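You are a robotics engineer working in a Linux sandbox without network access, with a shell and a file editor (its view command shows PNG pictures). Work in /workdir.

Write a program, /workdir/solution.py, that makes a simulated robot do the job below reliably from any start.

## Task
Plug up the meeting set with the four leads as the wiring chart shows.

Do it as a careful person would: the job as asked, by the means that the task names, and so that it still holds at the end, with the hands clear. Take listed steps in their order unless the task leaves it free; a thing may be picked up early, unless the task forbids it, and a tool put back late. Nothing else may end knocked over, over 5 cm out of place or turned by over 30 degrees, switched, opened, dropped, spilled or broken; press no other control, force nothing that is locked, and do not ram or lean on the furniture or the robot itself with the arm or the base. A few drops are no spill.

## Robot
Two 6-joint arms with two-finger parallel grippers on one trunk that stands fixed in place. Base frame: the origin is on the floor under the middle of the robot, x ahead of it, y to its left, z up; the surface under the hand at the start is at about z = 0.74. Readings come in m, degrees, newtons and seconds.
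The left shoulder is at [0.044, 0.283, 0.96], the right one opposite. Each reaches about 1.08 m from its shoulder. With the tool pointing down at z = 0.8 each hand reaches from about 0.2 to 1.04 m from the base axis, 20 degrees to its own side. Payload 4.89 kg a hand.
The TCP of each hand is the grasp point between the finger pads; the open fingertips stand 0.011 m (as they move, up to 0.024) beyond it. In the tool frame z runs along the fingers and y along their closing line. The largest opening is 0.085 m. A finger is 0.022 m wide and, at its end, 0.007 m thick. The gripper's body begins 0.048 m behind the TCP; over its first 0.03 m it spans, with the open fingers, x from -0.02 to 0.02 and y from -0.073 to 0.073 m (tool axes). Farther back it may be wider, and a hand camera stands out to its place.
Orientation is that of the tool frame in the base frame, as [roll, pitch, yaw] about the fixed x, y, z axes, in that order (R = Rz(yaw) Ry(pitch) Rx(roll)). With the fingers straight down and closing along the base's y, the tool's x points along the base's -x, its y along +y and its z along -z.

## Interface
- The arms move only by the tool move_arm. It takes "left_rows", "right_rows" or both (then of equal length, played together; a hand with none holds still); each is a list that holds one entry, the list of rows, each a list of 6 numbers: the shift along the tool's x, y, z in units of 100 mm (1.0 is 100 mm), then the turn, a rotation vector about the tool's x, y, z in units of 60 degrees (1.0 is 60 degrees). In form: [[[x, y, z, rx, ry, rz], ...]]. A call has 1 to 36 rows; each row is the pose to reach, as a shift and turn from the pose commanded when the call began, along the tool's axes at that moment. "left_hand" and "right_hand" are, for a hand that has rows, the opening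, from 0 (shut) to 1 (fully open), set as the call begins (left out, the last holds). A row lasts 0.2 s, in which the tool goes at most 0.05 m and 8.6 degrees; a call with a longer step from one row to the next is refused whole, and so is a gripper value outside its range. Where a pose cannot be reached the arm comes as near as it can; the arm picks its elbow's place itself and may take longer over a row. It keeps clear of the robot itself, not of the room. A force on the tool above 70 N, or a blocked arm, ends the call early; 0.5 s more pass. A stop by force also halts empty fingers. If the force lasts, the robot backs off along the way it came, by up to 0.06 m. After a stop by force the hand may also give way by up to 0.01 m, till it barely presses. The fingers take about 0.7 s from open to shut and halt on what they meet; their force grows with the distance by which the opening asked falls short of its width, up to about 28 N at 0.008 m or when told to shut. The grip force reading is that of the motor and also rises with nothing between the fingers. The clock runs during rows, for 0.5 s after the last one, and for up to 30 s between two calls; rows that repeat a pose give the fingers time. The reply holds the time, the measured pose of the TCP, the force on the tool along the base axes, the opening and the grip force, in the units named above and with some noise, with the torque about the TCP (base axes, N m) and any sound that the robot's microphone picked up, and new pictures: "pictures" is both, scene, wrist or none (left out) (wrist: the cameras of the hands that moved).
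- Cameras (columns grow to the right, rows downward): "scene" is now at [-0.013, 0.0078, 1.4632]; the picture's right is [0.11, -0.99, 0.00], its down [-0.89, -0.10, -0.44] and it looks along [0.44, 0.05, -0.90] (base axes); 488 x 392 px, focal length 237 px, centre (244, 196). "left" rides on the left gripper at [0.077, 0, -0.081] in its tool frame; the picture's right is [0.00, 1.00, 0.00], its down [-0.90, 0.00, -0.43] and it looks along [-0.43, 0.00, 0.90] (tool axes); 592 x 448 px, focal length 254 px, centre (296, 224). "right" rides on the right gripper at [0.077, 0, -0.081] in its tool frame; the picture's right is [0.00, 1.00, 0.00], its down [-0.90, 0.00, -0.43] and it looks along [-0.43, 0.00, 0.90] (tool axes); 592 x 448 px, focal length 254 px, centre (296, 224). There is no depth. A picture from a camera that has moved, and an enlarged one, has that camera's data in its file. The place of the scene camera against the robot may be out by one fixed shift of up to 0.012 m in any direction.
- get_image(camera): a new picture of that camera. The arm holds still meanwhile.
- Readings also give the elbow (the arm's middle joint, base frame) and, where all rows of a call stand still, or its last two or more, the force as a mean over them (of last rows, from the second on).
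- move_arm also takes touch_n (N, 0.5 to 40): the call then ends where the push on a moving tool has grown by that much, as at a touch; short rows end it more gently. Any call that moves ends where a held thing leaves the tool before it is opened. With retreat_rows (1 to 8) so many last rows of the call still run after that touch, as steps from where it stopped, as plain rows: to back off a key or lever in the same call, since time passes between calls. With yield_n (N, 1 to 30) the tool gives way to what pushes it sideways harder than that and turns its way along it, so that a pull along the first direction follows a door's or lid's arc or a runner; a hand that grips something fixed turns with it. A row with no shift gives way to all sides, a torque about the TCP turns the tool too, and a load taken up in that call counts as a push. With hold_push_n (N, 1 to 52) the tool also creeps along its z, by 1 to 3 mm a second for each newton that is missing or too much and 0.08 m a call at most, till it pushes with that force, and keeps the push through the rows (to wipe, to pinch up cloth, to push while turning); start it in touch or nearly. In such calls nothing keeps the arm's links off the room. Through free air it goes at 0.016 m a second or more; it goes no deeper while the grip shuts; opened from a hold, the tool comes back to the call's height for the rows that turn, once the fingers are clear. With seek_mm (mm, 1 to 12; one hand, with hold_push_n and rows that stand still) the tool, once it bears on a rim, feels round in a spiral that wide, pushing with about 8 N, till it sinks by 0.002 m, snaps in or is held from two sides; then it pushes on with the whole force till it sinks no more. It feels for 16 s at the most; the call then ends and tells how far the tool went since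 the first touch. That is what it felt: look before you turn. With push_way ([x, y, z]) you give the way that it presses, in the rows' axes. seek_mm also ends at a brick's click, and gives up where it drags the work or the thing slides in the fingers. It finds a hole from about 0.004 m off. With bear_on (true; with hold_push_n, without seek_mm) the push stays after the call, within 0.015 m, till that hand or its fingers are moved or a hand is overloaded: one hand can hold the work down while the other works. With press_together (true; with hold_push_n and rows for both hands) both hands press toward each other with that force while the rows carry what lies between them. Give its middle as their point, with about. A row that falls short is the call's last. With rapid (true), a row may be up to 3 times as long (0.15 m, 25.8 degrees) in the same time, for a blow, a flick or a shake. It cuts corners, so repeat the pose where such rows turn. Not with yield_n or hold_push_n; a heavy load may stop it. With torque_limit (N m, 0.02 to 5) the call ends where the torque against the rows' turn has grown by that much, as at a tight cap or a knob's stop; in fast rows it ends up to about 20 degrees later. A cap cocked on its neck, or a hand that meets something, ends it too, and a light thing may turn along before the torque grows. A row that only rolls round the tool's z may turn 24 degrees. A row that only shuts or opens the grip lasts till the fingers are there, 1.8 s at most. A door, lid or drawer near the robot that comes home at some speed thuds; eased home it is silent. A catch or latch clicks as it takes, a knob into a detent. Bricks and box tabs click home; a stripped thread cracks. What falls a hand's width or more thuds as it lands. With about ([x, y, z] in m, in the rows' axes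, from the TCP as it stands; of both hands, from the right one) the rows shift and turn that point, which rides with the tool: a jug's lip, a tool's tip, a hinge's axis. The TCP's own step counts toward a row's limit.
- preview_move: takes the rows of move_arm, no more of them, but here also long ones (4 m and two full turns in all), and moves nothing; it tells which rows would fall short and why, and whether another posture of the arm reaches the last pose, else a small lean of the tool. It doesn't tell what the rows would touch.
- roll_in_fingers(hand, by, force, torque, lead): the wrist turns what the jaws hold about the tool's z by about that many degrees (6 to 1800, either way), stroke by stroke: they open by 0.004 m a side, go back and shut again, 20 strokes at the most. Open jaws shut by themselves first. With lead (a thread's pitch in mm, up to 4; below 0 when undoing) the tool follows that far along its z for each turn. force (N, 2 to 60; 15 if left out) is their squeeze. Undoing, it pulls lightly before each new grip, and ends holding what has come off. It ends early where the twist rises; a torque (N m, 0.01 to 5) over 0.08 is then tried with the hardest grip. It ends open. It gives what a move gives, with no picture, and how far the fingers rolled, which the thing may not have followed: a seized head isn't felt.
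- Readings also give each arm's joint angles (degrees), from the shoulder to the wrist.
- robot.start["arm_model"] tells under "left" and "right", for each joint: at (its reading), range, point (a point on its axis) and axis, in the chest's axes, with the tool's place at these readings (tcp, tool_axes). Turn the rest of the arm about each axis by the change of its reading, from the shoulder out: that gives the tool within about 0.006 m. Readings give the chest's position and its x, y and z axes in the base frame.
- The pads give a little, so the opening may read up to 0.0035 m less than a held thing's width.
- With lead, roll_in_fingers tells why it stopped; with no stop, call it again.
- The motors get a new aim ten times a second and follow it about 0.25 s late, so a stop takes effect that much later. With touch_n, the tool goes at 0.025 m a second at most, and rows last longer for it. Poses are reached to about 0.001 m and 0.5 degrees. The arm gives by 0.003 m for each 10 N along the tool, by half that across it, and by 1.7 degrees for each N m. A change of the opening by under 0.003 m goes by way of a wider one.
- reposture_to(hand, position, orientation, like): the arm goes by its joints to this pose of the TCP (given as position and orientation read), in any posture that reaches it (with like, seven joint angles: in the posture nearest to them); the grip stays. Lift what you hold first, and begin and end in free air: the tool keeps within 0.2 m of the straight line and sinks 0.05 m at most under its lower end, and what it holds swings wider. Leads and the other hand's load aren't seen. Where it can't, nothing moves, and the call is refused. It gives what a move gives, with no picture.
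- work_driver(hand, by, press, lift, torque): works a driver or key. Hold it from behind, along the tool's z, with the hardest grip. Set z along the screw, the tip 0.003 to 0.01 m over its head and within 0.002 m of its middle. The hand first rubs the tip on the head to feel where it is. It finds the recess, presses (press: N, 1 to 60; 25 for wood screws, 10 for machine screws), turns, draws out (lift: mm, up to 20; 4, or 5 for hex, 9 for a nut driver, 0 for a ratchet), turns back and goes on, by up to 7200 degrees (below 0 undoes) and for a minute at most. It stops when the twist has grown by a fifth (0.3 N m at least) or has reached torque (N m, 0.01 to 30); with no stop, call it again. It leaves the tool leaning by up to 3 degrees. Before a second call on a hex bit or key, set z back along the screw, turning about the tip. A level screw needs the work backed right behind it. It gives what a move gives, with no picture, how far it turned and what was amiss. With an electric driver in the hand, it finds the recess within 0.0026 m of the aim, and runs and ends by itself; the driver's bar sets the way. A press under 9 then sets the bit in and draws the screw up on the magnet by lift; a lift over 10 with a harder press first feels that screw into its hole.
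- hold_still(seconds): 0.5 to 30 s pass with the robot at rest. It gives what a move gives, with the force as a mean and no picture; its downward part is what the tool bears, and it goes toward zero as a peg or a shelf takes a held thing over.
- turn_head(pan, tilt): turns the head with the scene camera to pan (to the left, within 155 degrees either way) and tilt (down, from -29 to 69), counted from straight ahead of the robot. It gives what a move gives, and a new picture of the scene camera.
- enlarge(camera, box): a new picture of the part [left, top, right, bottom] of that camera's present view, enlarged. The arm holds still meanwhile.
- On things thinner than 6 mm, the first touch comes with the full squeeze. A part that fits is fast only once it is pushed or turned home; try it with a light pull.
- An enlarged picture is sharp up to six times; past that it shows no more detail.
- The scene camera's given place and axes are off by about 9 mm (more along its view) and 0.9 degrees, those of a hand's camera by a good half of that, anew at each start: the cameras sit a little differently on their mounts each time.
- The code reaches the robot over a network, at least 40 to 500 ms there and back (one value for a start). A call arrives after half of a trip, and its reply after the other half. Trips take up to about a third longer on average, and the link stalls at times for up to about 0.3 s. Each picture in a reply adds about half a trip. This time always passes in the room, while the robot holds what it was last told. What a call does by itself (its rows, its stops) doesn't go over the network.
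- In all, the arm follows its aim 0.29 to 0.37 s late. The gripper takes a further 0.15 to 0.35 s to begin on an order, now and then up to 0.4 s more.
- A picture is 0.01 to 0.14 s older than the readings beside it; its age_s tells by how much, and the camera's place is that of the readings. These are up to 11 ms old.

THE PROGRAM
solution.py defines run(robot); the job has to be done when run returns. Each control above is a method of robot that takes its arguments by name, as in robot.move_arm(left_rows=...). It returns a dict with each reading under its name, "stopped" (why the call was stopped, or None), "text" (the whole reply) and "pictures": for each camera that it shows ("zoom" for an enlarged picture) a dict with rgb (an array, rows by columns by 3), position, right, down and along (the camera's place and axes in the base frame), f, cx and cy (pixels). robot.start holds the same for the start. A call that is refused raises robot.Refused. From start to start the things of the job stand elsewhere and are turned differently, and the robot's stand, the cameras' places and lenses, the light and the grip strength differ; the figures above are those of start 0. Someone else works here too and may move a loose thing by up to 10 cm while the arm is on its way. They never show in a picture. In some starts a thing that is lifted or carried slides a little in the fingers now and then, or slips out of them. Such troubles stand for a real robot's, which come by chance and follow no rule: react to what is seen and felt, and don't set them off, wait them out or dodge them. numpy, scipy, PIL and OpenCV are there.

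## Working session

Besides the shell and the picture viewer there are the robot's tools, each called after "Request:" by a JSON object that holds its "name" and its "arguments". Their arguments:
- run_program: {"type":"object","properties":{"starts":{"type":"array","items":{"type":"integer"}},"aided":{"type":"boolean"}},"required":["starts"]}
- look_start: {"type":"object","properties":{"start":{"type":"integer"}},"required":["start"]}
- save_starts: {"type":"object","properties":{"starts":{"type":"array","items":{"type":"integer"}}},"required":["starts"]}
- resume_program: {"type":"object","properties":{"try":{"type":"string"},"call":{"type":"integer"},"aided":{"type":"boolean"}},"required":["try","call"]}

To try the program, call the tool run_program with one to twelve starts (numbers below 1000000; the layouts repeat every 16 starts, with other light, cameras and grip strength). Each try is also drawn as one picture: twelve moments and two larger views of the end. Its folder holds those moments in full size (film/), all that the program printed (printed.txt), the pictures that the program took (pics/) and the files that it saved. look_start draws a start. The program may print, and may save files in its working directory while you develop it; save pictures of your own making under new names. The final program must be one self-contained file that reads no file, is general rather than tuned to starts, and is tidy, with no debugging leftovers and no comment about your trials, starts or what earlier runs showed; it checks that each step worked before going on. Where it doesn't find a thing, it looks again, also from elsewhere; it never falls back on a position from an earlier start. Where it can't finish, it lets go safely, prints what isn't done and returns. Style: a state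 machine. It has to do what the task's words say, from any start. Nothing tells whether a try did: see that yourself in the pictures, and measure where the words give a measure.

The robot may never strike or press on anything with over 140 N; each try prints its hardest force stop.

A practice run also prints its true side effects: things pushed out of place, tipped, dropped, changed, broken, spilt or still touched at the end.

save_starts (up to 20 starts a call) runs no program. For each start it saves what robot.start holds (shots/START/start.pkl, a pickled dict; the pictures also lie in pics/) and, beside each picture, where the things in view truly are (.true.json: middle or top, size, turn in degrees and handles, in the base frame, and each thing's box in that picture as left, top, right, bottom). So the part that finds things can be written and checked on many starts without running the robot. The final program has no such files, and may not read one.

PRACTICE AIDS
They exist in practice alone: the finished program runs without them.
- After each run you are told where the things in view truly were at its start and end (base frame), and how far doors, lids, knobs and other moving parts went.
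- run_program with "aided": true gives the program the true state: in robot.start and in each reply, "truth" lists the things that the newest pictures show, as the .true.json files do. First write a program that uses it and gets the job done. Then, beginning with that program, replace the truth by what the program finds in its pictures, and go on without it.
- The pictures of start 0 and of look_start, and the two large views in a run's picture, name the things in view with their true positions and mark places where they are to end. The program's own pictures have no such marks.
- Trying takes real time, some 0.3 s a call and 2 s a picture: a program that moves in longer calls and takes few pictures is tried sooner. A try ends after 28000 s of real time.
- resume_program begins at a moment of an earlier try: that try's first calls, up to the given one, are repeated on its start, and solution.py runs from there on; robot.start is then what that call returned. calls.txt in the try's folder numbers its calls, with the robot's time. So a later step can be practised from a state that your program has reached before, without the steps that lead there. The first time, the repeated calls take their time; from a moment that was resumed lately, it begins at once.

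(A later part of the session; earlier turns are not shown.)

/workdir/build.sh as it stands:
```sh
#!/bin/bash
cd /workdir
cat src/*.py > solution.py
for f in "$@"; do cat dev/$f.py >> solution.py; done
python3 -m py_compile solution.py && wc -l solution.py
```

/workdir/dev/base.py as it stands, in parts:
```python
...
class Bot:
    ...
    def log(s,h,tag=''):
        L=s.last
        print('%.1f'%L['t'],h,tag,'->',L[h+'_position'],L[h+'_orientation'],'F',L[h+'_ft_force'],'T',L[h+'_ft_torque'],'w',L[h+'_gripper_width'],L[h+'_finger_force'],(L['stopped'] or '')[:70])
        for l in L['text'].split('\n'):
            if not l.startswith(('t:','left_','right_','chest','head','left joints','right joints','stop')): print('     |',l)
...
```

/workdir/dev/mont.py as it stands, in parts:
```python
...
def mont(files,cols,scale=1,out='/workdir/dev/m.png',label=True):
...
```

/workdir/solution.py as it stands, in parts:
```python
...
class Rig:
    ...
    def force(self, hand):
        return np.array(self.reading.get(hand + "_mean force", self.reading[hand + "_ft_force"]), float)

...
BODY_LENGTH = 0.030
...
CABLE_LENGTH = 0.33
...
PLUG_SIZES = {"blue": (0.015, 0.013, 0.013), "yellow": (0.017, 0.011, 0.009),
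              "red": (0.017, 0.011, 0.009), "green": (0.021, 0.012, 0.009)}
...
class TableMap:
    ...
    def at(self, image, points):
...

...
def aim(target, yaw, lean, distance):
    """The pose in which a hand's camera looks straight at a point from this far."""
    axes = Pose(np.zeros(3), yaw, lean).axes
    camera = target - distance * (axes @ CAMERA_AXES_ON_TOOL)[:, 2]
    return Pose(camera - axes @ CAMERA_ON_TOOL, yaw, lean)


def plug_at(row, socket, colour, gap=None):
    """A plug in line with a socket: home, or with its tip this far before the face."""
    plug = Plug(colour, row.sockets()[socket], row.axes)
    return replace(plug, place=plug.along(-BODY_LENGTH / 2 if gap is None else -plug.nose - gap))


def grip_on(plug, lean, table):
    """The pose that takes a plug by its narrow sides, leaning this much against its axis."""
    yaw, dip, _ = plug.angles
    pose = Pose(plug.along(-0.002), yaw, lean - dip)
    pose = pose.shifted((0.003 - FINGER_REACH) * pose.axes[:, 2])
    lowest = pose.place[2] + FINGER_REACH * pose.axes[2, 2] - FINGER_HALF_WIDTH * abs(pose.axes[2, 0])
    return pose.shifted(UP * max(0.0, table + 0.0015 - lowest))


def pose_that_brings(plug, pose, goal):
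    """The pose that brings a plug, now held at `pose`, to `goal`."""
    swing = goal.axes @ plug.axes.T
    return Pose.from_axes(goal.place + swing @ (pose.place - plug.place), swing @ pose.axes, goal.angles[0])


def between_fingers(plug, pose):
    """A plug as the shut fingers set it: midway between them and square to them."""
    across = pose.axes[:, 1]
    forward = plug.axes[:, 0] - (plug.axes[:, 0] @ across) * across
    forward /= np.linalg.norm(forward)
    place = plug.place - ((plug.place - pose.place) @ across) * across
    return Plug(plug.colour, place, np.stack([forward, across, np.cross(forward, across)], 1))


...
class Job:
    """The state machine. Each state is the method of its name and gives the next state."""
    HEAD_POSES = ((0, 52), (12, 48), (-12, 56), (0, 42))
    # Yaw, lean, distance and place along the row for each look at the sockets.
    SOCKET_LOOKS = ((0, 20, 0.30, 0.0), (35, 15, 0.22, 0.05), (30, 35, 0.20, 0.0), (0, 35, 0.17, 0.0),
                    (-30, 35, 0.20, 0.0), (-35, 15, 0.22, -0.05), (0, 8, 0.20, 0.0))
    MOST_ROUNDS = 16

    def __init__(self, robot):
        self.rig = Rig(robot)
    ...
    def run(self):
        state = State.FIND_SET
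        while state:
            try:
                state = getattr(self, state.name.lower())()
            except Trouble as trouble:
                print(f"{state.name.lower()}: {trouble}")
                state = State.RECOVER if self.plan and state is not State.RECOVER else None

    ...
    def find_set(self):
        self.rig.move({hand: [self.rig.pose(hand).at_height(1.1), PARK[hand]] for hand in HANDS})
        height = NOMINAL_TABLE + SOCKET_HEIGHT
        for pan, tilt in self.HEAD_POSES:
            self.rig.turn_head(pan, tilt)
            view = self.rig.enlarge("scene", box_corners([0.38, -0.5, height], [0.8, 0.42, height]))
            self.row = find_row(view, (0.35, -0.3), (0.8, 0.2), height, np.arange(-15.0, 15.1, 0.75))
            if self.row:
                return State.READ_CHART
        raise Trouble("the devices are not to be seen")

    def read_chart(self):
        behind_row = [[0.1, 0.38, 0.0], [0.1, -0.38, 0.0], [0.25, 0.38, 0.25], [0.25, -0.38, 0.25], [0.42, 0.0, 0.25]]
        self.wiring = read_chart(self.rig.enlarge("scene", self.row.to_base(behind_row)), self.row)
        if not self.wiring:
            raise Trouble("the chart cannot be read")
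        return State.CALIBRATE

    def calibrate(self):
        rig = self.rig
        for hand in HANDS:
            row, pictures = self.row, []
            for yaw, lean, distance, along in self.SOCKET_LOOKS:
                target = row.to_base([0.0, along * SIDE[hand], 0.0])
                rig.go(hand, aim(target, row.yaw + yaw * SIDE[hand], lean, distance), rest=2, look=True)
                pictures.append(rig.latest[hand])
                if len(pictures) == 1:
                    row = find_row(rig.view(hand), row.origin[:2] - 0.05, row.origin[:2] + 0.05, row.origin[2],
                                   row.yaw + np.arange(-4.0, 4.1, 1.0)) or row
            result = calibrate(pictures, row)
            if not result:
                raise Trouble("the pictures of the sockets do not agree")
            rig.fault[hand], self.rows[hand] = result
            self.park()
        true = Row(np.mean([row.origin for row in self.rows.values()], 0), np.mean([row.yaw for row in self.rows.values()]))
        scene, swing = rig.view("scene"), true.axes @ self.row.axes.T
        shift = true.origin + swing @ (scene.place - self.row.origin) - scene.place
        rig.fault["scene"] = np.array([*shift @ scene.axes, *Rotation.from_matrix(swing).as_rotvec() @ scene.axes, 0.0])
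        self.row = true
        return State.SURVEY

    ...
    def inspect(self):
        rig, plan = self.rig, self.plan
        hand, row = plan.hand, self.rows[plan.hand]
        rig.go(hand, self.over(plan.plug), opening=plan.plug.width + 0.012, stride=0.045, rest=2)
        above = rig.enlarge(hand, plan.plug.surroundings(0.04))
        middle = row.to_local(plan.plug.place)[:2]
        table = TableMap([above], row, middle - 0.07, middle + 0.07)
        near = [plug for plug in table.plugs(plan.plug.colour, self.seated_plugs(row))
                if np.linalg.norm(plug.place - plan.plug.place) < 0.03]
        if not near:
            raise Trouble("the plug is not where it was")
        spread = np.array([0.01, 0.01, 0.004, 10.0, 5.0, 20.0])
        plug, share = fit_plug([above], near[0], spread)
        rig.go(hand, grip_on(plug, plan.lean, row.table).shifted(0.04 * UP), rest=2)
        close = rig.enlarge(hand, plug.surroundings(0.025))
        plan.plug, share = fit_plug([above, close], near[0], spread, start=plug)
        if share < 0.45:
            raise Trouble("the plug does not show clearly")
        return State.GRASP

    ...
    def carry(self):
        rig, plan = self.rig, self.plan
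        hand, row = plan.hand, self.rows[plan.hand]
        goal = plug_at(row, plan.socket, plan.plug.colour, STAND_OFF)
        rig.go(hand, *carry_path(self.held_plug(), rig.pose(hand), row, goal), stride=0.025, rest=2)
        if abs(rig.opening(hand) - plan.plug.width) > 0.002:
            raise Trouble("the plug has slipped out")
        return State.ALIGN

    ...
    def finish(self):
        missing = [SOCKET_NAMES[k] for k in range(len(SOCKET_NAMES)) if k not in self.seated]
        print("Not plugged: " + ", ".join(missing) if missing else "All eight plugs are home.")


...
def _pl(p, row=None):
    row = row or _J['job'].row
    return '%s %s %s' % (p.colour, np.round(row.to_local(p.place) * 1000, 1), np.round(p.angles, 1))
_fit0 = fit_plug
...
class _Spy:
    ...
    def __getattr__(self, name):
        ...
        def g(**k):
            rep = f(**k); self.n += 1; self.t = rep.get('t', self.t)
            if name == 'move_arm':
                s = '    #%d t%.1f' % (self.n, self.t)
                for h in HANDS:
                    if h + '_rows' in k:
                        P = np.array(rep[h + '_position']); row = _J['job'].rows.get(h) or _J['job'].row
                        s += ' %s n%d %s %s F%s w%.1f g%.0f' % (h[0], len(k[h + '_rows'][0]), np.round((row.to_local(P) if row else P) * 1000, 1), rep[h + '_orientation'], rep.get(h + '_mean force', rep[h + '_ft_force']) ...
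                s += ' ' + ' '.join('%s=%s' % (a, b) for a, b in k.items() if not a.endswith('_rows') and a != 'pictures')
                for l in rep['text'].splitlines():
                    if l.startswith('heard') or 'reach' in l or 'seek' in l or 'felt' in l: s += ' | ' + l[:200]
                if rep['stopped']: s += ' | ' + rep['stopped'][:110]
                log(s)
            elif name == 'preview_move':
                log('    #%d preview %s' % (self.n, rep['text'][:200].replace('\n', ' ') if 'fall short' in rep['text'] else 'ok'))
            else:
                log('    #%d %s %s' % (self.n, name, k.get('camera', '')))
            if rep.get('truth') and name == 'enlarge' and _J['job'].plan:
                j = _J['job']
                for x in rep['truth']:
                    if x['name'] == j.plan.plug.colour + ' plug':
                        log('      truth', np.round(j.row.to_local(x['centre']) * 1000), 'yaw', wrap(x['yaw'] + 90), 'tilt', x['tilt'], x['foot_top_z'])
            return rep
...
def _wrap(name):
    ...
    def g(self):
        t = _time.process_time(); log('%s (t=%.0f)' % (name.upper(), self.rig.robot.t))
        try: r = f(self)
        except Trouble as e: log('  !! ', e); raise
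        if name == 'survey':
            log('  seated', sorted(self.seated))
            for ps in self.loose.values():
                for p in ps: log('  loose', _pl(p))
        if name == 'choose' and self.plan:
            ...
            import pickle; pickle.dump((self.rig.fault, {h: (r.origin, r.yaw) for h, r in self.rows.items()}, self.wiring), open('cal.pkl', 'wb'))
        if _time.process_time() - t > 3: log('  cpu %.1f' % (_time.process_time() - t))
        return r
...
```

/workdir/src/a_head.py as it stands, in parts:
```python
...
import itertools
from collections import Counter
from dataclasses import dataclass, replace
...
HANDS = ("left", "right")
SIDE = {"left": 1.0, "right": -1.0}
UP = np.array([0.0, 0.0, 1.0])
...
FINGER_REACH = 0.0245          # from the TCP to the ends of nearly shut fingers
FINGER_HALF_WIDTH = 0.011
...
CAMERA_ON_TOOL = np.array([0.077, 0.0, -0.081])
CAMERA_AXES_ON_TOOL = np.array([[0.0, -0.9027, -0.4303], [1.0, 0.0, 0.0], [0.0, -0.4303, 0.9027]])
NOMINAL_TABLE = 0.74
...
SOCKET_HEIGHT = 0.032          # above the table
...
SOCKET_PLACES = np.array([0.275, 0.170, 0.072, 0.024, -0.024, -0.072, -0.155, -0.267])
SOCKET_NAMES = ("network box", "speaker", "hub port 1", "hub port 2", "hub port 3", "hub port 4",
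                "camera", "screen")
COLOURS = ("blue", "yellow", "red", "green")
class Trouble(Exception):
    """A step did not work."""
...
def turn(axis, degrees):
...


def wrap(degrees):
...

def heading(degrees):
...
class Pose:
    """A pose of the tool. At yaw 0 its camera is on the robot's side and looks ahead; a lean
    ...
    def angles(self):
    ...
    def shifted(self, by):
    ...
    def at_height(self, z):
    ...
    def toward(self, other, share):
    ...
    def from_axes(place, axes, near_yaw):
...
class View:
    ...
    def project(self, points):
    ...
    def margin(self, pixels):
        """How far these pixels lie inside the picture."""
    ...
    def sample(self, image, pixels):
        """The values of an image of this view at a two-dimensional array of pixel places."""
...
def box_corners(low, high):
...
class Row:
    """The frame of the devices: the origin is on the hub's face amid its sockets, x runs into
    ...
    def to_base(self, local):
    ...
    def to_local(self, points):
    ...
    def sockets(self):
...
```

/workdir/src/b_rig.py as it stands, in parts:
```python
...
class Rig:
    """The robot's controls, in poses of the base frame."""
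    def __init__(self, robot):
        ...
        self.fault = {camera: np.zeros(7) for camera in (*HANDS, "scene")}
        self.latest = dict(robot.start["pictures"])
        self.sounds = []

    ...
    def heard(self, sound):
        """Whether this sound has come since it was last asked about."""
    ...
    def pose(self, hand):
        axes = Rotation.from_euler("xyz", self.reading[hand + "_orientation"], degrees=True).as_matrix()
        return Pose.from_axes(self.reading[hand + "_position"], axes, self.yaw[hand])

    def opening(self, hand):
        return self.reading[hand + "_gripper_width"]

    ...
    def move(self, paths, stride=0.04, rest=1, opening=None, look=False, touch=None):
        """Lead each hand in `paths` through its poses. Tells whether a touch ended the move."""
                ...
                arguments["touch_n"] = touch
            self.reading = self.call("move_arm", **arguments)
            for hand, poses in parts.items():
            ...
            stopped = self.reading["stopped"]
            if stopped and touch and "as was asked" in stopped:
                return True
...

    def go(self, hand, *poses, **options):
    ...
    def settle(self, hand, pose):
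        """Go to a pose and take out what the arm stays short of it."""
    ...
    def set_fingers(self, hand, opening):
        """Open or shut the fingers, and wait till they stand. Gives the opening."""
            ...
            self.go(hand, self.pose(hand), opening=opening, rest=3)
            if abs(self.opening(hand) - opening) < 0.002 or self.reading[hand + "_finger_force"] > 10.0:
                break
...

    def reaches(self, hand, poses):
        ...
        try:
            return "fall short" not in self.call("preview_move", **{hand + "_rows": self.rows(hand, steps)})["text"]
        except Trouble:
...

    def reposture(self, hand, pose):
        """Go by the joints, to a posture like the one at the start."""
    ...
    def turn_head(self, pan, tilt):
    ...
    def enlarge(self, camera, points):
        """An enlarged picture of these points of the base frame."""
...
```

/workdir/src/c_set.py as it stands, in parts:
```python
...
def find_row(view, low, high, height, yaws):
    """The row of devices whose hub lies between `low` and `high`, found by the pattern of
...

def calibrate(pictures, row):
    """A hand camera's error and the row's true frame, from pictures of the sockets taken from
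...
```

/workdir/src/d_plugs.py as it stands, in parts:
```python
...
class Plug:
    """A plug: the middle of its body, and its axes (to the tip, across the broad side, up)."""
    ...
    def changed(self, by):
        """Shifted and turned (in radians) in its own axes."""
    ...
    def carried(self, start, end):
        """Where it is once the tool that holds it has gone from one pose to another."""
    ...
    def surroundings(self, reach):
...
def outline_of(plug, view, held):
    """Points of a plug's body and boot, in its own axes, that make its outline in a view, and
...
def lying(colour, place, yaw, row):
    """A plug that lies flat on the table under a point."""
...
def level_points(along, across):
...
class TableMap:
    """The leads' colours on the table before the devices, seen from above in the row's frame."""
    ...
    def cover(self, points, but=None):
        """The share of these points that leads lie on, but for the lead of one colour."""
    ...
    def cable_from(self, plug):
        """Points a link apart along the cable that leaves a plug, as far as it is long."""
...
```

```bash
cd /workdir && cat > src/f_plan.py <<'EOF'
# ---------------------------------------------------------------- planning

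PARK = {hand: Pose(np.array([0.28, 0.69 * SIDE[hand], 1.08])) for hand in HANDS}
TRAVEL_HEIGHT = 0.19           # of the TCP above the table: the fingers clear every device
CARRY_HEIGHT = 0.060           # of a carried plug above the table
LOOK_GAP = 0.020               # from a plug's tip to its socket while both are measured
PUSH_GAP = 0.007               # and as the push begins
PLAY = 0.005                   # between an open finger and a plug
PINCH_OPENING = 0.016          # of the fingers over a cable

# In the row's frame: the least x, the least and greatest y, and the top of what stands there.
FIXTURES = ((0.000, -0.340, 0.320, 0.030),      # the devices' boxes
            (0.004, -0.193, -0.117, 0.117),     # the camera
            (0.009, -0.330, -0.204, 0.055),     # the screen's foot
            (0.030, -0.330, -0.204, 0.095),     # the screen
            (0.110, -0.450, 0.450, 0.240))      # the chart
FREE_TABLE = np.array([[-0.258, -0.375], [0.0, 0.335]])


def aim(target, yaw, lean, distance):
    """The pose in which a hand's camera looks straight at a point from this far."""
    axes = Pose(np.zeros(3), yaw, lean).axes
    camera = target - distance * (axes @ CAMERA_AXES_ON_TOOL)[:, 2]
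    return Pose(camera - axes @ CAMERA_ON_TOOL, yaw, lean)


def plug_at(row, socket, colour, gap=None):
    """A plug in line with a socket: home, or with its tip this far before the face."""
    plug = Plug(colour, row.sockets()[socket], row.axes)
    return replace(plug, place=plug.along(-BODY_LENGTH / 2 if gap is None else -plug.nose - gap))


def grip_on(plug, lean, row, near_yaw):
    """The pose that takes a plug by its narrow sides, leaning this much against its axis."""
    yaw, dip, _ = plug.angles
    pose = Pose(plug.along(-0.002), near_yaw + wrap(yaw - near_yaw), lean - np.clip(dip, -15.0, 15.0))
    pose = pose.shifted((0.003 - FINGER_REACH) * pose.axes[:, 2])
    lowest = pose.place[2] + FINGER_REACH * pose.axes[2, 2] - FINGER_HALF_WIDTH * abs(pose.axes[2, 0])
    return pose.shifted(UP * max(0.0, row.table + 0.0012 - lowest))


def pose_that_brings(plug, pose, goal):
    """The pose that brings a plug, now held at `pose`, to `goal`."""
    swing = goal.axes @ plug.axes.T
    return Pose.from_axes(goal.place + swing @ (pose.place - plug.place), swing @ pose.axes, goal.angles[0])


def between_fingers(plug, pose):
    """A plug as the shut fingers set it: midway between them and square to them."""
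    across = pose.axes[:, 1]
    forward = plug.axes[:, 0] - (plug.axes[:, 0] @ across) * across
    forward /= np.linalg.norm(forward)
    place = plug.place - ((plug.place - pose.place) @ across) * across
    return Plug(plug.colour, place, np.stack([forward, across, np.cross(forward, across)], 1))


def carry_path(plug, grip, row, goal):
    """Poses that lift a held plug, take it over the other leads and lower it to `goal`."""
    height, ahead = row.table + CARRY_HEIGHT, row.axes[:, 0]
    end = pose_that_brings(plug, grip, goal)
    room = 0.05 + 0.045 * min(1.0, abs(grip.yaw - row.yaw) / 70.0)
    lifted = grip.shifted(UP * max(0.01, height - plug.place[2]))
    backed = lifted.shifted(-ahead * max(0.0, row.to_local(plug.place)[0] + room))
    over = end.shifted(UP * (height - goal.place[2]) - ahead * max(0.0, row.to_local(goal.place)[0] + room))
    return [lifted, backed, over, end]


def cable_between(one, other):
    """About how the cable runs from one plug of a lead to the other."""
    share = np.linspace(0.0, 1.0, 60)[:, None]
    weights = [(1 - share) ** 3, 3 * share * (1 - share) ** 2, 3 * share ** 2 * (1 - share), share ** 3]
    for handle in np.arange(0.04, 0.30, 0.01):
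        guides = [one.along(-TAIL), one.along(-TAIL - handle), other.along(-TAIL - handle), other.along(-TAIL)]
        curve = sum(weight * guide for weight, guide in zip(weights, guides))
        if way_along(curve)[-1] >= CABLE_LENGTH:
            break
    return curve


def way_along(curve):
    return np.concatenate([[0.0], np.cumsum(np.linalg.norm(np.diff(curve, axis=0), axis=1))])


def headings_along(curve):
    """The heading at each point of a curve, without jumps of a full turn."""
    ways = np.gradient(ndimage.uniform_filter1d(curve, 3, axis=0, mode="nearest"), axis=0)
    return np.degrees(np.unwrap(np.arctan2(ways[:, 1], ways[:, 0])))


def finger_marks(place, yaw, inner, outer):
    """Points of the table to both sides of a line, under fingers that come down astride it."""
    across = np.linspace(inner, outer, 6)
    return place + level_points(np.linspace(-0.013, 0.010, 9), [*across, *-across]) @ turn("z", yaw).T


def hand_points(pose, opening):
    """Points in and on a hand, with the room between its fingers."""
    z = np.arange(FINGER_REACH, -0.15, -0.008)
    levels = (-0.15, -0.10, -0.078, -0.048, -0.018, -0.010)
    half_x = np.interp(z, levels, (0.042, 0.040, 0.022, 0.020, 0.014, FINGER_HALF_WIDTH))
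    half_y = np.interp(z, levels, (0.045, 0.060, 0.073, 0.070, opening / 2 + 0.018, opening / 2 + 0.007))
    sections = level_points([-1.0, 0.0, 1.0], np.linspace(-1.0, 1.0, 9))
    body = sections * np.stack([half_x, half_y, z], 1)[:, None] + z[:, None, None] * UP
    camera = CAMERA_ON_TOOL + box_corners(np.full(3, -0.024), np.full(3, 0.024))
    return pose.place + np.concatenate([body.reshape(-1, 3), camera]) @ pose.axes.T


@dataclass
class End:
    """An end of a lead that is not home: its socket, its plug if that is seen, and the lead's
    other plug and socket."""
    colour: str
    socket: int
    plug: Plug
    partner: Plug
    partner_socket: int

    @property
    def outward(self):
        """1 if this end belongs to the left of its partner, else -1."""
        return 1.0 if self.socket < self.partner_socket else -1.0


class Work(Enum):
    SEAT = auto()              # take the plug home
    SET_ASIDE = auto()         # move it out of another plug's way
    FREE = auto()              # draw it into the open by its cable


@dataclass
class Plan:
    work: Work
    end: End
    hand: str = None
    lean: float = 0.0
    goal: Plug = None
    grip: Pose = None
    path: list = None
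    misses: int = 0


class Desk:
    """What is known of the leads, and what is best done with them next."""
    EASY = 2.8

    def __init__(self, row, wiring):
        self.row, self.wiring = row, wiring
        self.seated = set()
        self.map = None
        self.ends = []
        self.setbacks = []
        self.moves = Counter()

    def seated_plugs(self):
        return [plug_at(self.row, socket, self.wiring[socket]) for socket in self.seated]

    def update(self, views):
        self.map = TableMap(views, self.row)
        self.ends = []
        for colour in COLOURS:
            pair = [k for k, wanted in enumerate(self.wiring) if wanted == colour]
            free = [k for k in pair if k not in self.seated]
            loose = [plug for plug in self.map.plugs(colour, self.seated_plugs()) if self.on_table(plug.place)][:len(free)]
            if len(loose) == 2:
                ahead = loose[0].axes[:, 0] + loose[1].axes[:, 0] + 0.5 * self.row.axes[:, 0]
                loose.sort(key=lambda plug: -plug.place @ np.cross(UP, ahead))
            elif loose and len(free) == 2:
                middle = self.map.cable_from(loose[0]).mean(0)
                free = free if (loose[0].place - middle) @ loose[0].axes[:, 1] > 0 else free[::-1]
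            plugs = {k: plug_at(self.row, k, colour) for k in pair if k in self.seated} | dict(zip(free, loose))
            self.ends += [End(colour, k, plugs.get(k), plugs.get(sum(pair) - k), sum(pair) - k) for k in free]

    def on_table(self, point):
        local = self.row.to_local(point)[:2]
        return bool(np.all((local > FREE_TABLE[0]) & (local < FREE_TABLE[1])))

    def clear(self, points, margin=0.002):
        """Whether these points keep off the devices and out from under the plugs that are home."""
        seated = [(-TAIL - 0.022, *(SOCKET_PLACES[k] + PLUG_SIZES[self.wiring[k]][0] * np.array([-0.5, 0.5])), 0.007)
                  for k in self.seated]
        front, right, left, top = np.array([*FIXTURES, *seated]).T
        x, y, z = self.row.to_local(points).T[..., None]
        return not np.any((x > front - margin) & (y > right - margin) & (y < left + margin) & (z < top + margin))

    def fits(self, poses, opening):
        """Whether a hand can go through these poses."""
        between = [one.toward(other, share) for one, other in zip(poses, poses[1:]) for share in (0.25, 0.5, 0.75)]
        return all(self.clear(hand_points(pose, opening)) for pose in (*poses, *between))

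    def crowding(self, plug, table, play=PLAY):
        """How much other leads lie on a plug or where the fingers come down."""
        marks = finger_marks(plug.place, plug.angles[0], plug.width / 2 + 0.002, plug.width / 2 + play + 0.008)
        top = plug.to_base(level_points(np.linspace(-0.014, 0.020, 12), np.linspace(-0.006, 0.006, 5)))
        return table.cover(marks, but=plug.colour) + table.cover(top, but=plug.colour)

    def note_setback(self, plan):
        self.setbacks.append((plan.work is Work.FREE, plan.end.socket, plan.grip.place))

    def setbacks_at(self, end, place, by_cable=False):
        return sum(by_cable == was_cable and end.socket == socket and np.linalg.norm((place - there)[:2]) < 0.025
                   for was_cable, socket, there in self.setbacks)

    def shading(self, socket, place):
        """From 0 to 1: how much a plug that is home keeps the fingers from one on the table."""
        x, y, _ = self.row.to_local(place)
        return float(np.interp(abs(y - SOCKET_PLACES[socket]), (0.030, 0.042), (1, 0)) * np.interp(x, (-0.125, -0.095), (0, 1)))

    def others(self, end):
        return [other for other in self.ends if other.plug and other.colour != end.colour]

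    def seating_cost(self, end):
        home = plug_at(self.row, end.socket, end.colour)
        cost = 3.0 * sum(self.shading(end.socket, other.plug.place) for other in self.others(end))
        if not end.partner:
            return cost + self.EASY
        partner = end.partner
        if end.partner_socket not in self.seated:
            shift = (home.place - end.plug.place) * [1.0, 1.0, 0.0]
            gap = (partner.place - home.place) * [1.0, 1.0, 0.0] + 0.25 * shift
            partner = replace(partner, place=home.place + gap * np.clip(np.linalg.norm(gap), 0.07, 0.2) / np.linalg.norm(gap))
            squeeze = np.interp(-end.outward * gap @ self.row.axes[:, 1], (0.0, 0.08), (1.5, 0.0))
            cost += 0.3 + squeeze + 1.2 * sum(self.shading(k, partner.place) for k in self.seated)
        cable = cable_between(home, partner)
        gaps = [np.linalg.norm((cable - other.plug.place)[:, :2], axis=1).min() for other in self.others(end)]
        return cost + 0.8 * np.interp(gaps, (0.015, 0.035), (1, 0)).sum()

    def plans(self):
        """Everything that could be done next with its cost, the cheapest first."""
        options = []
        for end in self.ends:
            options.append((3.5 + 0.7 * self.moves[end.socket] + 2.0 * (end.plug is not None), Plan(Work.FREE, end)))
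            if not end.plug:
                continue
            taking = 3.0 * min(1.0, 5.0 * self.crowding(end.plug, self.map)) + 1.6 * self.setbacks_at(end, end.plug.place)
            options.append((taking + self.seating_cost(end), Plan(Work.SEAT, end)))
            if any(self.shading(other.socket, end.plug.place) > 0.3 for other in self.others(end)):
                options.append((taking + 2.2 + 1.5 * self.moves[end.socket], Plan(Work.SET_ASIDE, end)))
        return sorted(options, key=lambda option: option[0])

    def free_spots(self, end, start):
        """Places to lay an end's plug on where it can be taken again, the best first."""
        clearing = level_points(np.linspace(-0.035, 0.03, 14), np.linspace(-0.03, 0.03, 15))
        anchor = self.row.to_local(end.partner.place if end.partner else start)
        spots = []
        for x, y in itertools.product((-0.075, -0.10, -0.13, -0.16), np.arange(-0.30, 0.281, 0.015)):
            gap = end.outward * (y - anchor[1])
            yaw = self.row.yaw + end.outward * np.clip(380.0 * (gap - 0.06), 0.0, 45.0)
            spot = lying(end.colour, self.row.to_base([x, y, 0.0]), yaw, self.row)
            cost = (20.0 * self.map.cover(spot.to_base(clearing), but=end.colour)
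                    + 3.0 * sum(self.shading(k, spot.place) for k in range(len(self.wiring)) if k != end.socket)
                    + 4.0 * np.linalg.norm(spot.place - start)
                    + 25.0 * max(0.0, 0.08 - gap) + 25.0 * max(0.0, np.hypot(x - anchor[0], gap) - 0.19))
            spots.append((cost, spot))
        return [spot for _, spot in sorted(spots, key=lambda item: item[0])]

    def pinches(self, end):
        """Ways to draw an end's plug into the open: the pose that pinches its cable and the
        poses that follow, the nearest to the plug first."""
        cable = self.map.cable_from(end.partner) if end.partner else self.map.cable_from(end.plug)[::-1]
        way, headings = way_along(cable), headings_along(cable)
        length = CABLE_LENGTH
        if end.plug:
            misses = np.linalg.norm((cable - end.plug.place)[:, :2], axis=1)
            length = way[misses.argmin()] + misses.min() - TAIL if misses.min() < 0.04 else length
        spot = self.free_spots(end, cable[-1])[0]
        laid = cable_between(end.partner or spot.changed([0.0, -0.1 * end.outward, 0.0, 0.0, 0.0, 0.0]), spot)
        laid_way, laid_headings = way_along(laid), headings_along(laid)
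        for k in np.flatnonzero((way > 0.09) & (way < length - 0.010))[::-1]:
            place, rest = cable[k], length - way[k]
            own = self.map.at(self.map.tints[end.colour], cable[k - 1:k + 2]).min()
            beside = self.map.cover(finger_marks(place, headings[k], 0.0055, PINCH_OPENING / 2 + 0.009))
            across = self.map.cover(cable[k - 2:k + 3], but=end.colour)
            if own < 0.4 or beside > 0.02 or across or not self.on_table(place) or self.setbacks_at(end, place, True):
                continue
            j = np.abs(laid_way[-1] - laid_way - rest).argmin()
            swing = (laid_headings[j] - laid_headings[0]) - (headings[k] - headings[0])
            swing += wrap(laid_headings[j] - headings[k] - swing)
            low = self.row.table + FINGER_REACH + 0.0008
            high = low + np.clip(rest, 0.035, 0.5 * way[k])
            yaw = wrap(2.0 * (headings[k] + swing / 2)) / 2 - swing / 2
            grip = Pose(place, yaw).at_height(low)
            drawn = grip.shifted(0.008 * UP - 0.035 * heading(headings[k]))
            goal = Pose(laid[j], yaw + swing).at_height(low + 0.003)
            yield grip, [grip.shifted(0.006 * UP), drawn, drawn.at_height(high), goal.at_height(high), goal]


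EOF
cat > src/g_job.py <<'EOF'
# ---------------------------------------------------------------- the job

class State(Enum):
    FIND_SET = auto()
    CALIBRATE = auto()
    READ_CHART = auto()
    SURVEY = auto()
    LOOK_CLOSELY = auto()
    CHOOSE = auto()
    INSPECT = auto()
    GRASP = auto()
    CARRY = auto()
    ALIGN = auto()
    PUSH = auto()
    LAY_DOWN = auto()
    PINCH = auto()
    DRAW = auto()
    RELEASE = auto()
    RECOVER = auto()
    FINISH = auto()


class Job:
    """The state machine. Each state is the method of its name and gives the next state."""
    HEAD_POSES = ((0, 52), (12, 48), (-12, 56), (0, 42))
    # Yaw, lean, distance and place along the row for each look at the sockets.
    SOCKET_LOOKS = ((0, 20, 0.30, 0.0), (35, 15, 0.22, 0.05), (30, 35, 0.20, 0.0), (0, 35, 0.17, 0.0),
                    (-30, 35, 0.20, 0.0), (-35, 15, 0.22, -0.05), (0, 8, 0.20, 0.0))
    LEANS = (15.0, 8.0, 24.0, 0.0)
    # To the left and up: where a plug is aimed after each miss.
    SEARCH = ((0.0, 0.0), (0.0, 0.002), (0.0, -0.002), (0.0018, 0.0), (-0.0018, 0.0))
    MOST_ROUNDS = 45
    MOST_TROUBLES = 30

    def __init__(self, robot):
        self.rig = Rig(robot)
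        self.row = None
        self.rows = {}
        self.desk = None
        self.plan = None
        self.held = None
        self.socket_row = None
        self.looked_closely = False
        self.rounds = 0
        self.troubles = 0

    def run(self):
        state = State.FIND_SET
        while state:
            try:
                state = getattr(self, state.name.lower())()
            except Trouble as trouble:
                print(f"{state.name.lower()}: {trouble}")
                self.troubles += 1
                if self.plan and state is not State.LAY_DOWN:
                    self.desk.note_setback(self.plan)
                state = State.LAY_DOWN if self.holds_plug() and state is not State.LAY_DOWN else State.RECOVER

    # -------- shared steps

    def above(self, pose):
        return pose.at_height(max(pose.place[2], (self.row.table if self.rows else NOMINAL_TABLE) + TRAVEL_HEIGHT))

    def park(self, hands=HANDS):
        away = [hand for hand in hands if np.linalg.norm(self.rig.pose(hand).place - PARK[hand].place) > 0.02]
        if away:
            self.rig.move({hand: [self.above(self.rig.pose(hand)), PARK[hand]] for hand in away}, stride=0.045)

    def holds_plug(self):
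        return self.held is not None and abs(self.rig.opening(self.plan.hand) - self.held[0].width) < 0.003

    def held_plug(self):
        plug, pose = self.held
        return plug.carried(pose, self.rig.pose(self.plan.hand))

    def measure_held(self, also=()):
        """See how the plug sits in the fingers. Gives the picture."""
        if not self.holds_plug():
            raise Trouble("the plug has slipped out")
        hand, guess = self.plan.hand, self.held_plug()
        view = self.rig.enlarge(hand, [*guess.surroundings(0.02), *also])
        plug, share = fit_plug(view, guess, np.array([0.004, 0.001, 0.004, 1.5, 15.0, 1.5]),
                               [(0.0, dip) for dip in (0.0, -20.0, 20.0, -40.0, 40.0)], held=True)
        if share < 0.6:
            raise Trouble("the plug does not sit in the fingers as it should")
        self.held = plug, self.rig.pose(hand)
        return view

    def hands_for(self, place):
        return HANDS if place[1] > 0.0 else HANDS[::-1]

    def can_take(self, plan, plug):
        """Whether the plan's hand, at its lean, can take this plug to the goal. Sets the grip."""
        row, end = self.rows[plan.hand], plan.end
        plan.grip = grip_on(plug, plan.lean, row, row.yaw + 70.0 * end.outward)
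        held = between_fingers(plug, plan.grip)
        path = [plan.grip, *carry_path(held, plan.grip, row, plan.goal)]
        if plan.work is Work.SEAT:
            path.append(pose_that_brings(held, plan.grip, plug_at(row, end.socket, end.colour)))
        ends = plug.to_base(level_points([-TAIL, plug.nose - 0.012], [-0.003, 0.003]))
        return (self.desk.clear(ends, 0.0) and self.desk.fits(path, plug.width + 2 * PLAY)
                and self.rig.reaches(plan.hand, [self.above(replace(plan.grip, lean=0.0)), *path]))

    def find_way(self, plan):
        """Fill in the hand and the poses of a plan. Tells whether there are any."""
        desk, end = self.desk, plan.end
        if plan.work is Work.FREE:
            for plan.grip, plan.path in desk.pinches(end) if end.plug or end.partner else ():
                for plan.hand in self.hands_for(plan.grip.place) if desk.fits([plan.grip, *plan.path], PINCH_OPENING) else ():
                    if self.rig.reaches(plan.hand, [self.above(plan.grip), plan.grip, *plan.path]):
                        return True
            return False
        if plan.work is Work.SEAT:
            plan.goal = plug_at(self.row, end.socket, end.colour, LOOK_GAP)
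        else:
            plan.goal = desk.free_spots(end, end.plug.place)[0]
        ways = list(itertools.product(self.LEANS, self.hands_for(end.plug.place + plan.goal.place)))
        first = desk.setbacks_at(end, end.plug.place) % len(ways)
        for plan.lean, plan.hand in ways[first:] + ways[:first]:
            if self.can_take(plan, end.plug):
                return True
        return False

    def is_home(self, hand, socket):
        """Whether a plug is home, as a hand's camera sees it from above."""
        home = plug_at(self.rows[hand], socket, self.desk.wiring[socket])
        view = self.rig.enlarge(hand, home.surroundings(0.025))
        plug, share = fit_plug(view, home, np.array([0.005, 0.001, 0.0007, 1.0, 1.5, 1.5]))
        out = (home.place - plug.place) @ home.axes[:, 0]
        if socket in self.desk.seated:
            return share > 0.2 and (share < 0.5 or out < 0.0028)
        return share > 0.8 and np.linalg.norm(home.place - plug.place) < 0.0015

    # -------- getting to know the place

    def find_set(self):
        self.park()
        height = NOMINAL_TABLE + SOCKET_HEIGHT
        self.rig.turn_head(*self.HEAD_POSES[self.troubles % len(self.HEAD_POSES)])
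        self.rig.fault["scene"], self.rows = np.zeros(7), {}
        view = self.rig.enlarge("scene", box_corners([0.38, -0.5, height], [0.8, 0.42, height]))
        self.row = find_row(view, (0.35, -0.3), (0.8, 0.2), height, np.arange(-15.0, 15.1, 0.75))
        if not self.row:
            raise Trouble("the devices are not to be seen")
        return State.CALIBRATE

    def calibrate(self):
        rig, rows = self.rig, {}
        for hand in HANDS:
            row, pictures = self.row, []
            for yaw, lean, distance, along in self.SOCKET_LOOKS:
                target = row.to_base([0.0, (along + 0.015 * (self.troubles % 3)) * SIDE[hand], 0.0])
                rig.go(hand, aim(target, row.yaw + yaw * SIDE[hand], lean, distance), rest=2, look=True)
                pictures.append(rig.latest[hand])
                if len(pictures) == 1:
                    row = find_row(rig.view(hand), row.origin[:2] - 0.05, row.origin[:2] + 0.05, row.origin[2],
                                   row.yaw + np.arange(-4.0, 4.1, 1.0)) or row
            result = calibrate(pictures, row)
            if not result:
                raise Trouble("the pictures of the sockets do not agree")
            rig.fault[hand], rows[hand] = result
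            self.park()
        true = Row(np.mean([row.origin for row in rows.values()], 0), np.mean([row.yaw for row in rows.values()]))
        scene, swing = rig.view("scene"), true.axes @ self.row.axes.T
        shift = true.origin + swing @ (scene.place - self.row.origin) - scene.place
        rig.fault["scene"] = np.array([*shift @ scene.axes, *Rotation.from_matrix(swing).as_rotvec() @ scene.axes, 0.0])
        self.row, self.rows = true, rows
        return State.READ_CHART

    def read_chart(self):
        behind_row = self.row.to_base([[0.1, 0.38, 0.0], [0.1, -0.38, 0.0], [0.25, 0.38, 0.25], [0.25, -0.38, 0.25],
                                       [0.42, 0.0, 0.25]])
        wiring = read_chart(self.rig.enlarge("scene", behind_row), self.row)
        for hand in HANDS:
            if not wiring:
                self.rig.go(hand, aim(self.row.to_base([0.17, 0.0, 0.13]), self.row.yaw, 10.0, 0.36), rest=2, look=True)
                wiring = read_chart(self.rig.view(hand), self.row)
                self.park()
        if not wiring:
            raise Trouble("the chart cannot be read")
        self.desk = Desk(self.row, wiring)
        return State.SURVEY

    # -------- seeing what is left to do

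    def halves(self):
        """The corners of the left and the right half of the table before the devices."""
        return [self.row.to_base(box_corners([-0.30, -0.03 * SIDE[hand], -SOCKET_HEIGHT], [0.0, 0.38 * SIDE[hand], 0.01]))
                for hand in HANDS]

    def survey(self):
        self.plan = None
        if len(self.desk.seated) == len(self.desk.wiring) or self.rig.heard("pop"):
            return State.LOOK_CLOSELY
        self.park()
        self.desk.update([self.rig.enlarge("scene", half) for half in self.halves()])
        self.looked_closely = False
        return State.CHOOSE

    def look_closely(self):
        self.plan = None
        self.park()
        aside = 0.02 * (self.troubles % 3)
        self.rig.move({hand: [Pose(self.row.to_base([-0.075 - aside, 0.18 * SIDE[hand], 0.23]), self.row.yaw, -10.0)]
                       for hand in HANDS}, stride=0.045, rest=2)
        self.desk.seated = {socket for socket, place in enumerate(SOCKET_PLACES)
                            if self.is_home("left" if place > 0.0 else "right", socket)}
        if len(self.desk.seated) == len(self.desk.wiring):
            return State.FINISH
        self.desk.update([self.rig.enlarge(hand, half) for hand, half in zip(HANDS, self.halves())])
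        self.looked_closely = True
        self.park()
        return State.CHOOSE

    def choose(self):
        for cost, plan in self.desk.plans():
            if cost > Desk.EASY and not self.looked_closely:
                return State.LOOK_CLOSELY
            if self.find_way(plan):
                self.rounds += 1
                self.plan = plan
                if self.rounds > self.MOST_ROUNDS:
                    return State.FINISH
                return State.PINCH if plan.work is Work.FREE else State.INSPECT
        raise Trouble("no loose end can be taken")

    # -------- taking a plug home

    def inspect(self):
        rig, plan, desk = self.rig, self.plan, self.desk
        hand, row, guess = plan.hand, self.rows[plan.hand], plan.end.plug
        rig.go(hand, self.above(replace(plan.grip, lean=0.0)), opening=guess.width + 2 * PLAY, stride=0.045, rest=2)
        view = rig.enlarge(hand, guess.surroundings(0.04))
        middle = row.to_local(guess.place)[:2]
        table = TableMap([view], row, middle - 0.07, middle + 0.07)
        near = [plug for plug in table.plugs(guess.colour, desk.seated_plugs())
                if np.linalg.norm(plug.place - guess.place) < 0.025]
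        if not near:
            raise Trouble("the plug is not where it was")
        plug, _ = fit_plug(view, near[0], np.array([0.01, 0.01, 0.002, 8.0, 2.0, 20.0]))
        if desk.crowding(plug, table, 0.003) > 0.12 + 0.05 * desk.setbacks_at(plan.end, plug.place):
            raise Trouble("another lead is in the fingers' way")
        if abs(wrap(plug.angles[0] - guess.angles[0])) > 60.0 or not self.can_take(plan, plug):
            raise Trouble("the plug cannot be taken as it lies")
        rig.go(hand, plan.grip.shifted(0.045 * UP), rest=2)
        plug, share = fit_plug(rig.enlarge(hand, plug.surroundings(0.028)), plug,
                               np.array([0.005, 0.005, 0.003, 15.0, 10.0, 10.0]),
                               [(0.0, 0.0), (0.0, 12.0), (25.0, 0.0), (-25.0, 0.0), (90.0, 0.0)])
        if share < 0.5:
            raise Trouble("the plug does not show clearly")
        if abs(plug.angles[2]) > 40.0:
            raise Trouble("the plug lies on its side")
        plan.end.plug, plan.grip = plug, grip_on(plug, plan.lean, row, plan.grip.yaw)
        if desk.crowding(plug, table) > 0.0:
            rig.set_fingers(hand, plug.width + 0.006)
        return State.GRASP

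    def grasp(self):
        rig, plan = self.rig, self.plan
        hand, plug = plan.hand, plan.end.plug
        rig.go(hand, plan.grip.shifted(0.018 * UP), rest=0)
        rig.go(hand, plan.grip, touch=7.0)
        if rig.pose(hand).place[2] > plan.grip.place[2] + 0.0045:
            raise Trouble("something is under a finger")
        width = rig.set_fingers(hand, 0.0)
        if abs(width - plug.width) > 0.0018:
            raise Trouble(f"the fingers shut to {width * 1000:.1f} mm")
        self.held = between_fingers(plug, rig.pose(hand)), rig.pose(hand)
        return State.CARRY if plan.work is Work.SEAT else State.LAY_DOWN

    def carry(self):
        rig, plan = self.rig, self.plan
        hand, row = plan.hand, self.rows[plan.hand]
        goal = plug_at(row, plan.end.socket, plan.end.colour, LOOK_GAP)
        rig.go(hand, *carry_path(self.held_plug(), rig.pose(hand), row, goal), stride=0.02, rest=2)
        return State.ALIGN

    def align(self):
        rig, plan = self.rig, self.plan
        hand, row, socket, colour = plan.hand, self.rows[plan.hand], plan.end.socket, plan.end.colour
        for _ in range(4):
            place = row.sockets()[socket]
            view = self.measure_held(also=place + box_corners(np.full(3, -0.01), np.full(3, 0.01)))
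            ready, home = (pose_that_brings(*self.held, plug_at(row, socket, colour, gap)) for gap in (LOOK_GAP, None))
            if not -5.0 < home.lean < 42.0 or not self.desk.fits([ready, home], self.held[0].width + 0.006):
                raise Trouble("the plug has moved too far in the fingers")
            if np.abs(ready.angles - rig.pose(hand).angles).max() < 5.0:
                seen = measure_socket(view, row, place)
                shift = seen[0] - place if seen and np.linalg.norm(seen[0] - place) < 0.0035 else 0.0
                self.socket_row = Row(row.origin + shift + row.axes[:, 1:] @ self.SEARCH[plan.misses], row.yaw)
                return State.PUSH
            rig.go(hand, ready, stride=0.01, rest=2)
        raise Trouble("the plug keeps turning in the fingers")

    def push(self):
        rig, plan = self.rig, self.plan
        hand, ahead = plan.hand, self.row.axes[:, 0]
        back, ready, home = (pose_that_brings(*self.held, plug_at(self.socket_row, plan.end.socket, plan.end.colour, gap))
                             for gap in (LOOK_GAP, PUSH_GAP, None))
        rig.settle(hand, ready)
        rig.heard("snap")
        rig.go(hand, rig.pose(hand).shifted((home.place - rig.pose(hand).place) @ ahead * ahead + 0.006 * ahead),
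               stride=0.003, touch=20.0)
        if rig.heard("snap"):
            self.desk.seated.add(plan.end.socket)
            return State.RELEASE
        rig.go(hand, back, stride=0.01, rest=2)
        plan.misses += 1
        if plan.misses == len(self.SEARCH):
            raise Trouble("the plug does not go home")
        return State.ALIGN

    # -------- moving a plug to a better place

    def lay_down(self):
        rig, plan = self.rig, self.plan
        hand, row, start = plan.hand, self.rows[plan.hand], self.rig.pose(plan.hand)
        self.desk.moves[plan.end.socket] += 1
        plug = between_fingers(plan.end.plug, plan.grip).carried(plan.grip, start)
        for spot in self.desk.free_spots(plan.end, plug.place)[:40]:
            path = carry_path(plug, start, row, spot)
            if self.desk.fits(path[-2:], plug.width + 2 * PLAY) and rig.reaches(hand, path):
                rig.go(hand, *path[:-1], path[-1].shifted(0.02 * UP), stride=0.02)
                rig.go(hand, path[-1].shifted(0.0005 * UP), touch=6.0)
                return State.RELEASE
        raise Trouble("there is no free place in reach")

    def pinch(self):
        rig, plan = self.rig, self.plan
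        self.desk.moves[plan.end.socket] += 1
        rig.go(plan.hand, self.above(plan.grip), plan.grip.shifted(0.02 * UP), opening=PINCH_OPENING)
        rig.go(plan.hand, plan.grip, touch=7.0)
        if rig.pose(plan.hand).place[2] > plan.grip.place[2] + 0.003:
            raise Trouble("something is under a finger")
        if not 0.001 < rig.set_fingers(plan.hand, 0.0) < 2.6 * CABLE_RADIUS:
            raise Trouble("the fingers did not get the cable alone")
        return State.DRAW

    def draw(self):
        rig, plan = self.rig, self.plan
        rig.go(plan.hand, *plan.path[:-1], plan.path[-1].shifted(0.015 * UP), stride=0.012)
        rig.go(plan.hand, plan.path[-1], touch=6.0)
        return State.RELEASE

    # -------- letting go

    def release(self):
        rig, hand = self.rig, self.plan.hand
        self.held = None
        rig.set_fingers(hand, rig.opening(hand) + 0.009)
        rig.go(hand, rig.pose(hand).shifted(0.03 * UP - 0.004 * self.row.axes[:, 0]), stride=0.015, rest=0)
        return State.SURVEY

    def recover(self):
        """Let go, and bring both hands back by any way."""
        rig, self.held, self.plan = self.rig, None, None
        for hand in HANDS:
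            with suppress(Trouble):
                if rig.reading[hand + "_finger_force"] > 5.0:
                    rig.set_fingers(hand, rig.opening(hand) + 0.009)
                self.park([hand])
                continue
            with suppress(Trouble):
                rig.go(hand, self.above(rig.pose(hand)))
            with suppress(Trouble):
                rig.reposture(hand, PARK[hand])
        if self.troubles >= self.MOST_TROUBLES:
            return State.FINISH
        return State.SURVEY if self.desk else State.FIND_SET

    def finish(self):
        with suppress(Trouble):
            self.park()
        missing = [name for k, name in enumerate(SOCKET_NAMES) if not self.desk or k not in self.desk.seated]
        print("Not done: no plug is home in " + ", ".join(missing) + "." if missing else "All eight plugs are home.")


def run(robot):
    Job(robot).run()
EOF
sed -i 's/^from collections import Counter$/from collections import Counter\nfrom contextlib import suppress/' src/a_head.py
cat > dev/hook.py <<'EOF'


# ======== development hook
import time as _time, traceback as _tb, pickle as _pk
np.set_printoptions(suppress=True, linewidth=200, precision=4)
_LOG = None
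_J = {}
def log(*a):
    global _LOG
    if _LOG is None: _LOG = open('log.txt', 'w')
    print(*a, file=_LOG, flush=True)
def _pl(p, row=None):
    if p is None: return 'None'
    row = row or _J['job'].row
    return '%s %s %s' % (p.colour, np.round(row.to_local(p.place) * 1000, 1), np.round(p.angles, 1))
def _save(view, tag, draw=None):
    im = np.ascontiguousarray(view.rgb[:, :, ::-1])
    if draw: draw(im)
    cv2.imwrite('v%04d_%s.jpg' % (_J['job'].rig.robot.n, tag), im, [cv2.IMWRITE_JPEG_QUALITY, 88])
_fit0 = fit_plug
def fit_plug(view, guess, spread, *a, **k):
    p, sh = _fit0(view, guess, spread, *a, **k)
    c = (p.place - guess.place) @ guess.axes
    log('      fit %s share %.2f  change %s %s' % (_pl(p), sh, np.round(c * 1000, 1), np.round(Rotation.from_matrix(guess.axes.T @ p.axes).as_rotvec(degrees=True), 1)))
    def draw(im):
        for u, v in view.project(p.to_base(outline_of(p, view, k.get('held', False))[0]))[::2]: cv2.circle(im, (int(u), int(v)), 1, (255, 0, 255), -1)
        cv2.putText(im, '%d %s %.2f' % (_J['job'].rig.robot.n, _J['state'], sh), (4, 24), 0, 0.8, (0, 255, 255), 2)
    if _J['state'] != 'look_closely' or 0.2 < sh < 0.8: _save(view, _J['state'], draw)
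    return p, sh
_ms0 = measure_socket
def measure_socket(view, row, near, *a, **k):
    r = _ms0(view, row, near, *a, **k)
    if _J['state'] == 'align': log('      socket', r and (np.round((r[0] - near) @ row.axes * 1000, 1), np.round(r[1] * 1000, 1)))
    return r
def _map_image(job):
    d = job.desk; tm = d.map
    im = np.zeros(tm.points.shape[:2] + (3,), np.uint8); best = np.zeros(im.shape[:2])
    for v in tm.views:
        px = v.project(tm.points); m = v.margin(px)
        im[m > best] = v.sample(v.rgb, px)[m > best]; best = np.maximum(best, m)
    im = np.ascontiguousarray(im[::-1, ::-1, ::-1])
    def P(p):
        c = (d.row.to_local(p)[:2] - tm.low) / tm.STEP
        return int(im.shape[1] - 1 - c[1]), int(im.shape[0] - 1 - c[0])
    for e in d.ends:
        if e.plug: cv2.arrowedLine(im, P(e.plug.place), P(e.plug.along(0.035)), (255, 255, 255), 1)
    pl = job.plan
    if pl:
        if pl.work is Work.FREE:
            e = pl.end
            for p in tm.cable_from(e.partner or e.plug): cv2.circle(im, P(p), 1, (255, 0, 255), -1)
            cv2.arrowedLine(im, P(pl.grip.place), P(pl.path[-1].place), (255, 0, 255), 2, tipLength=0.1)
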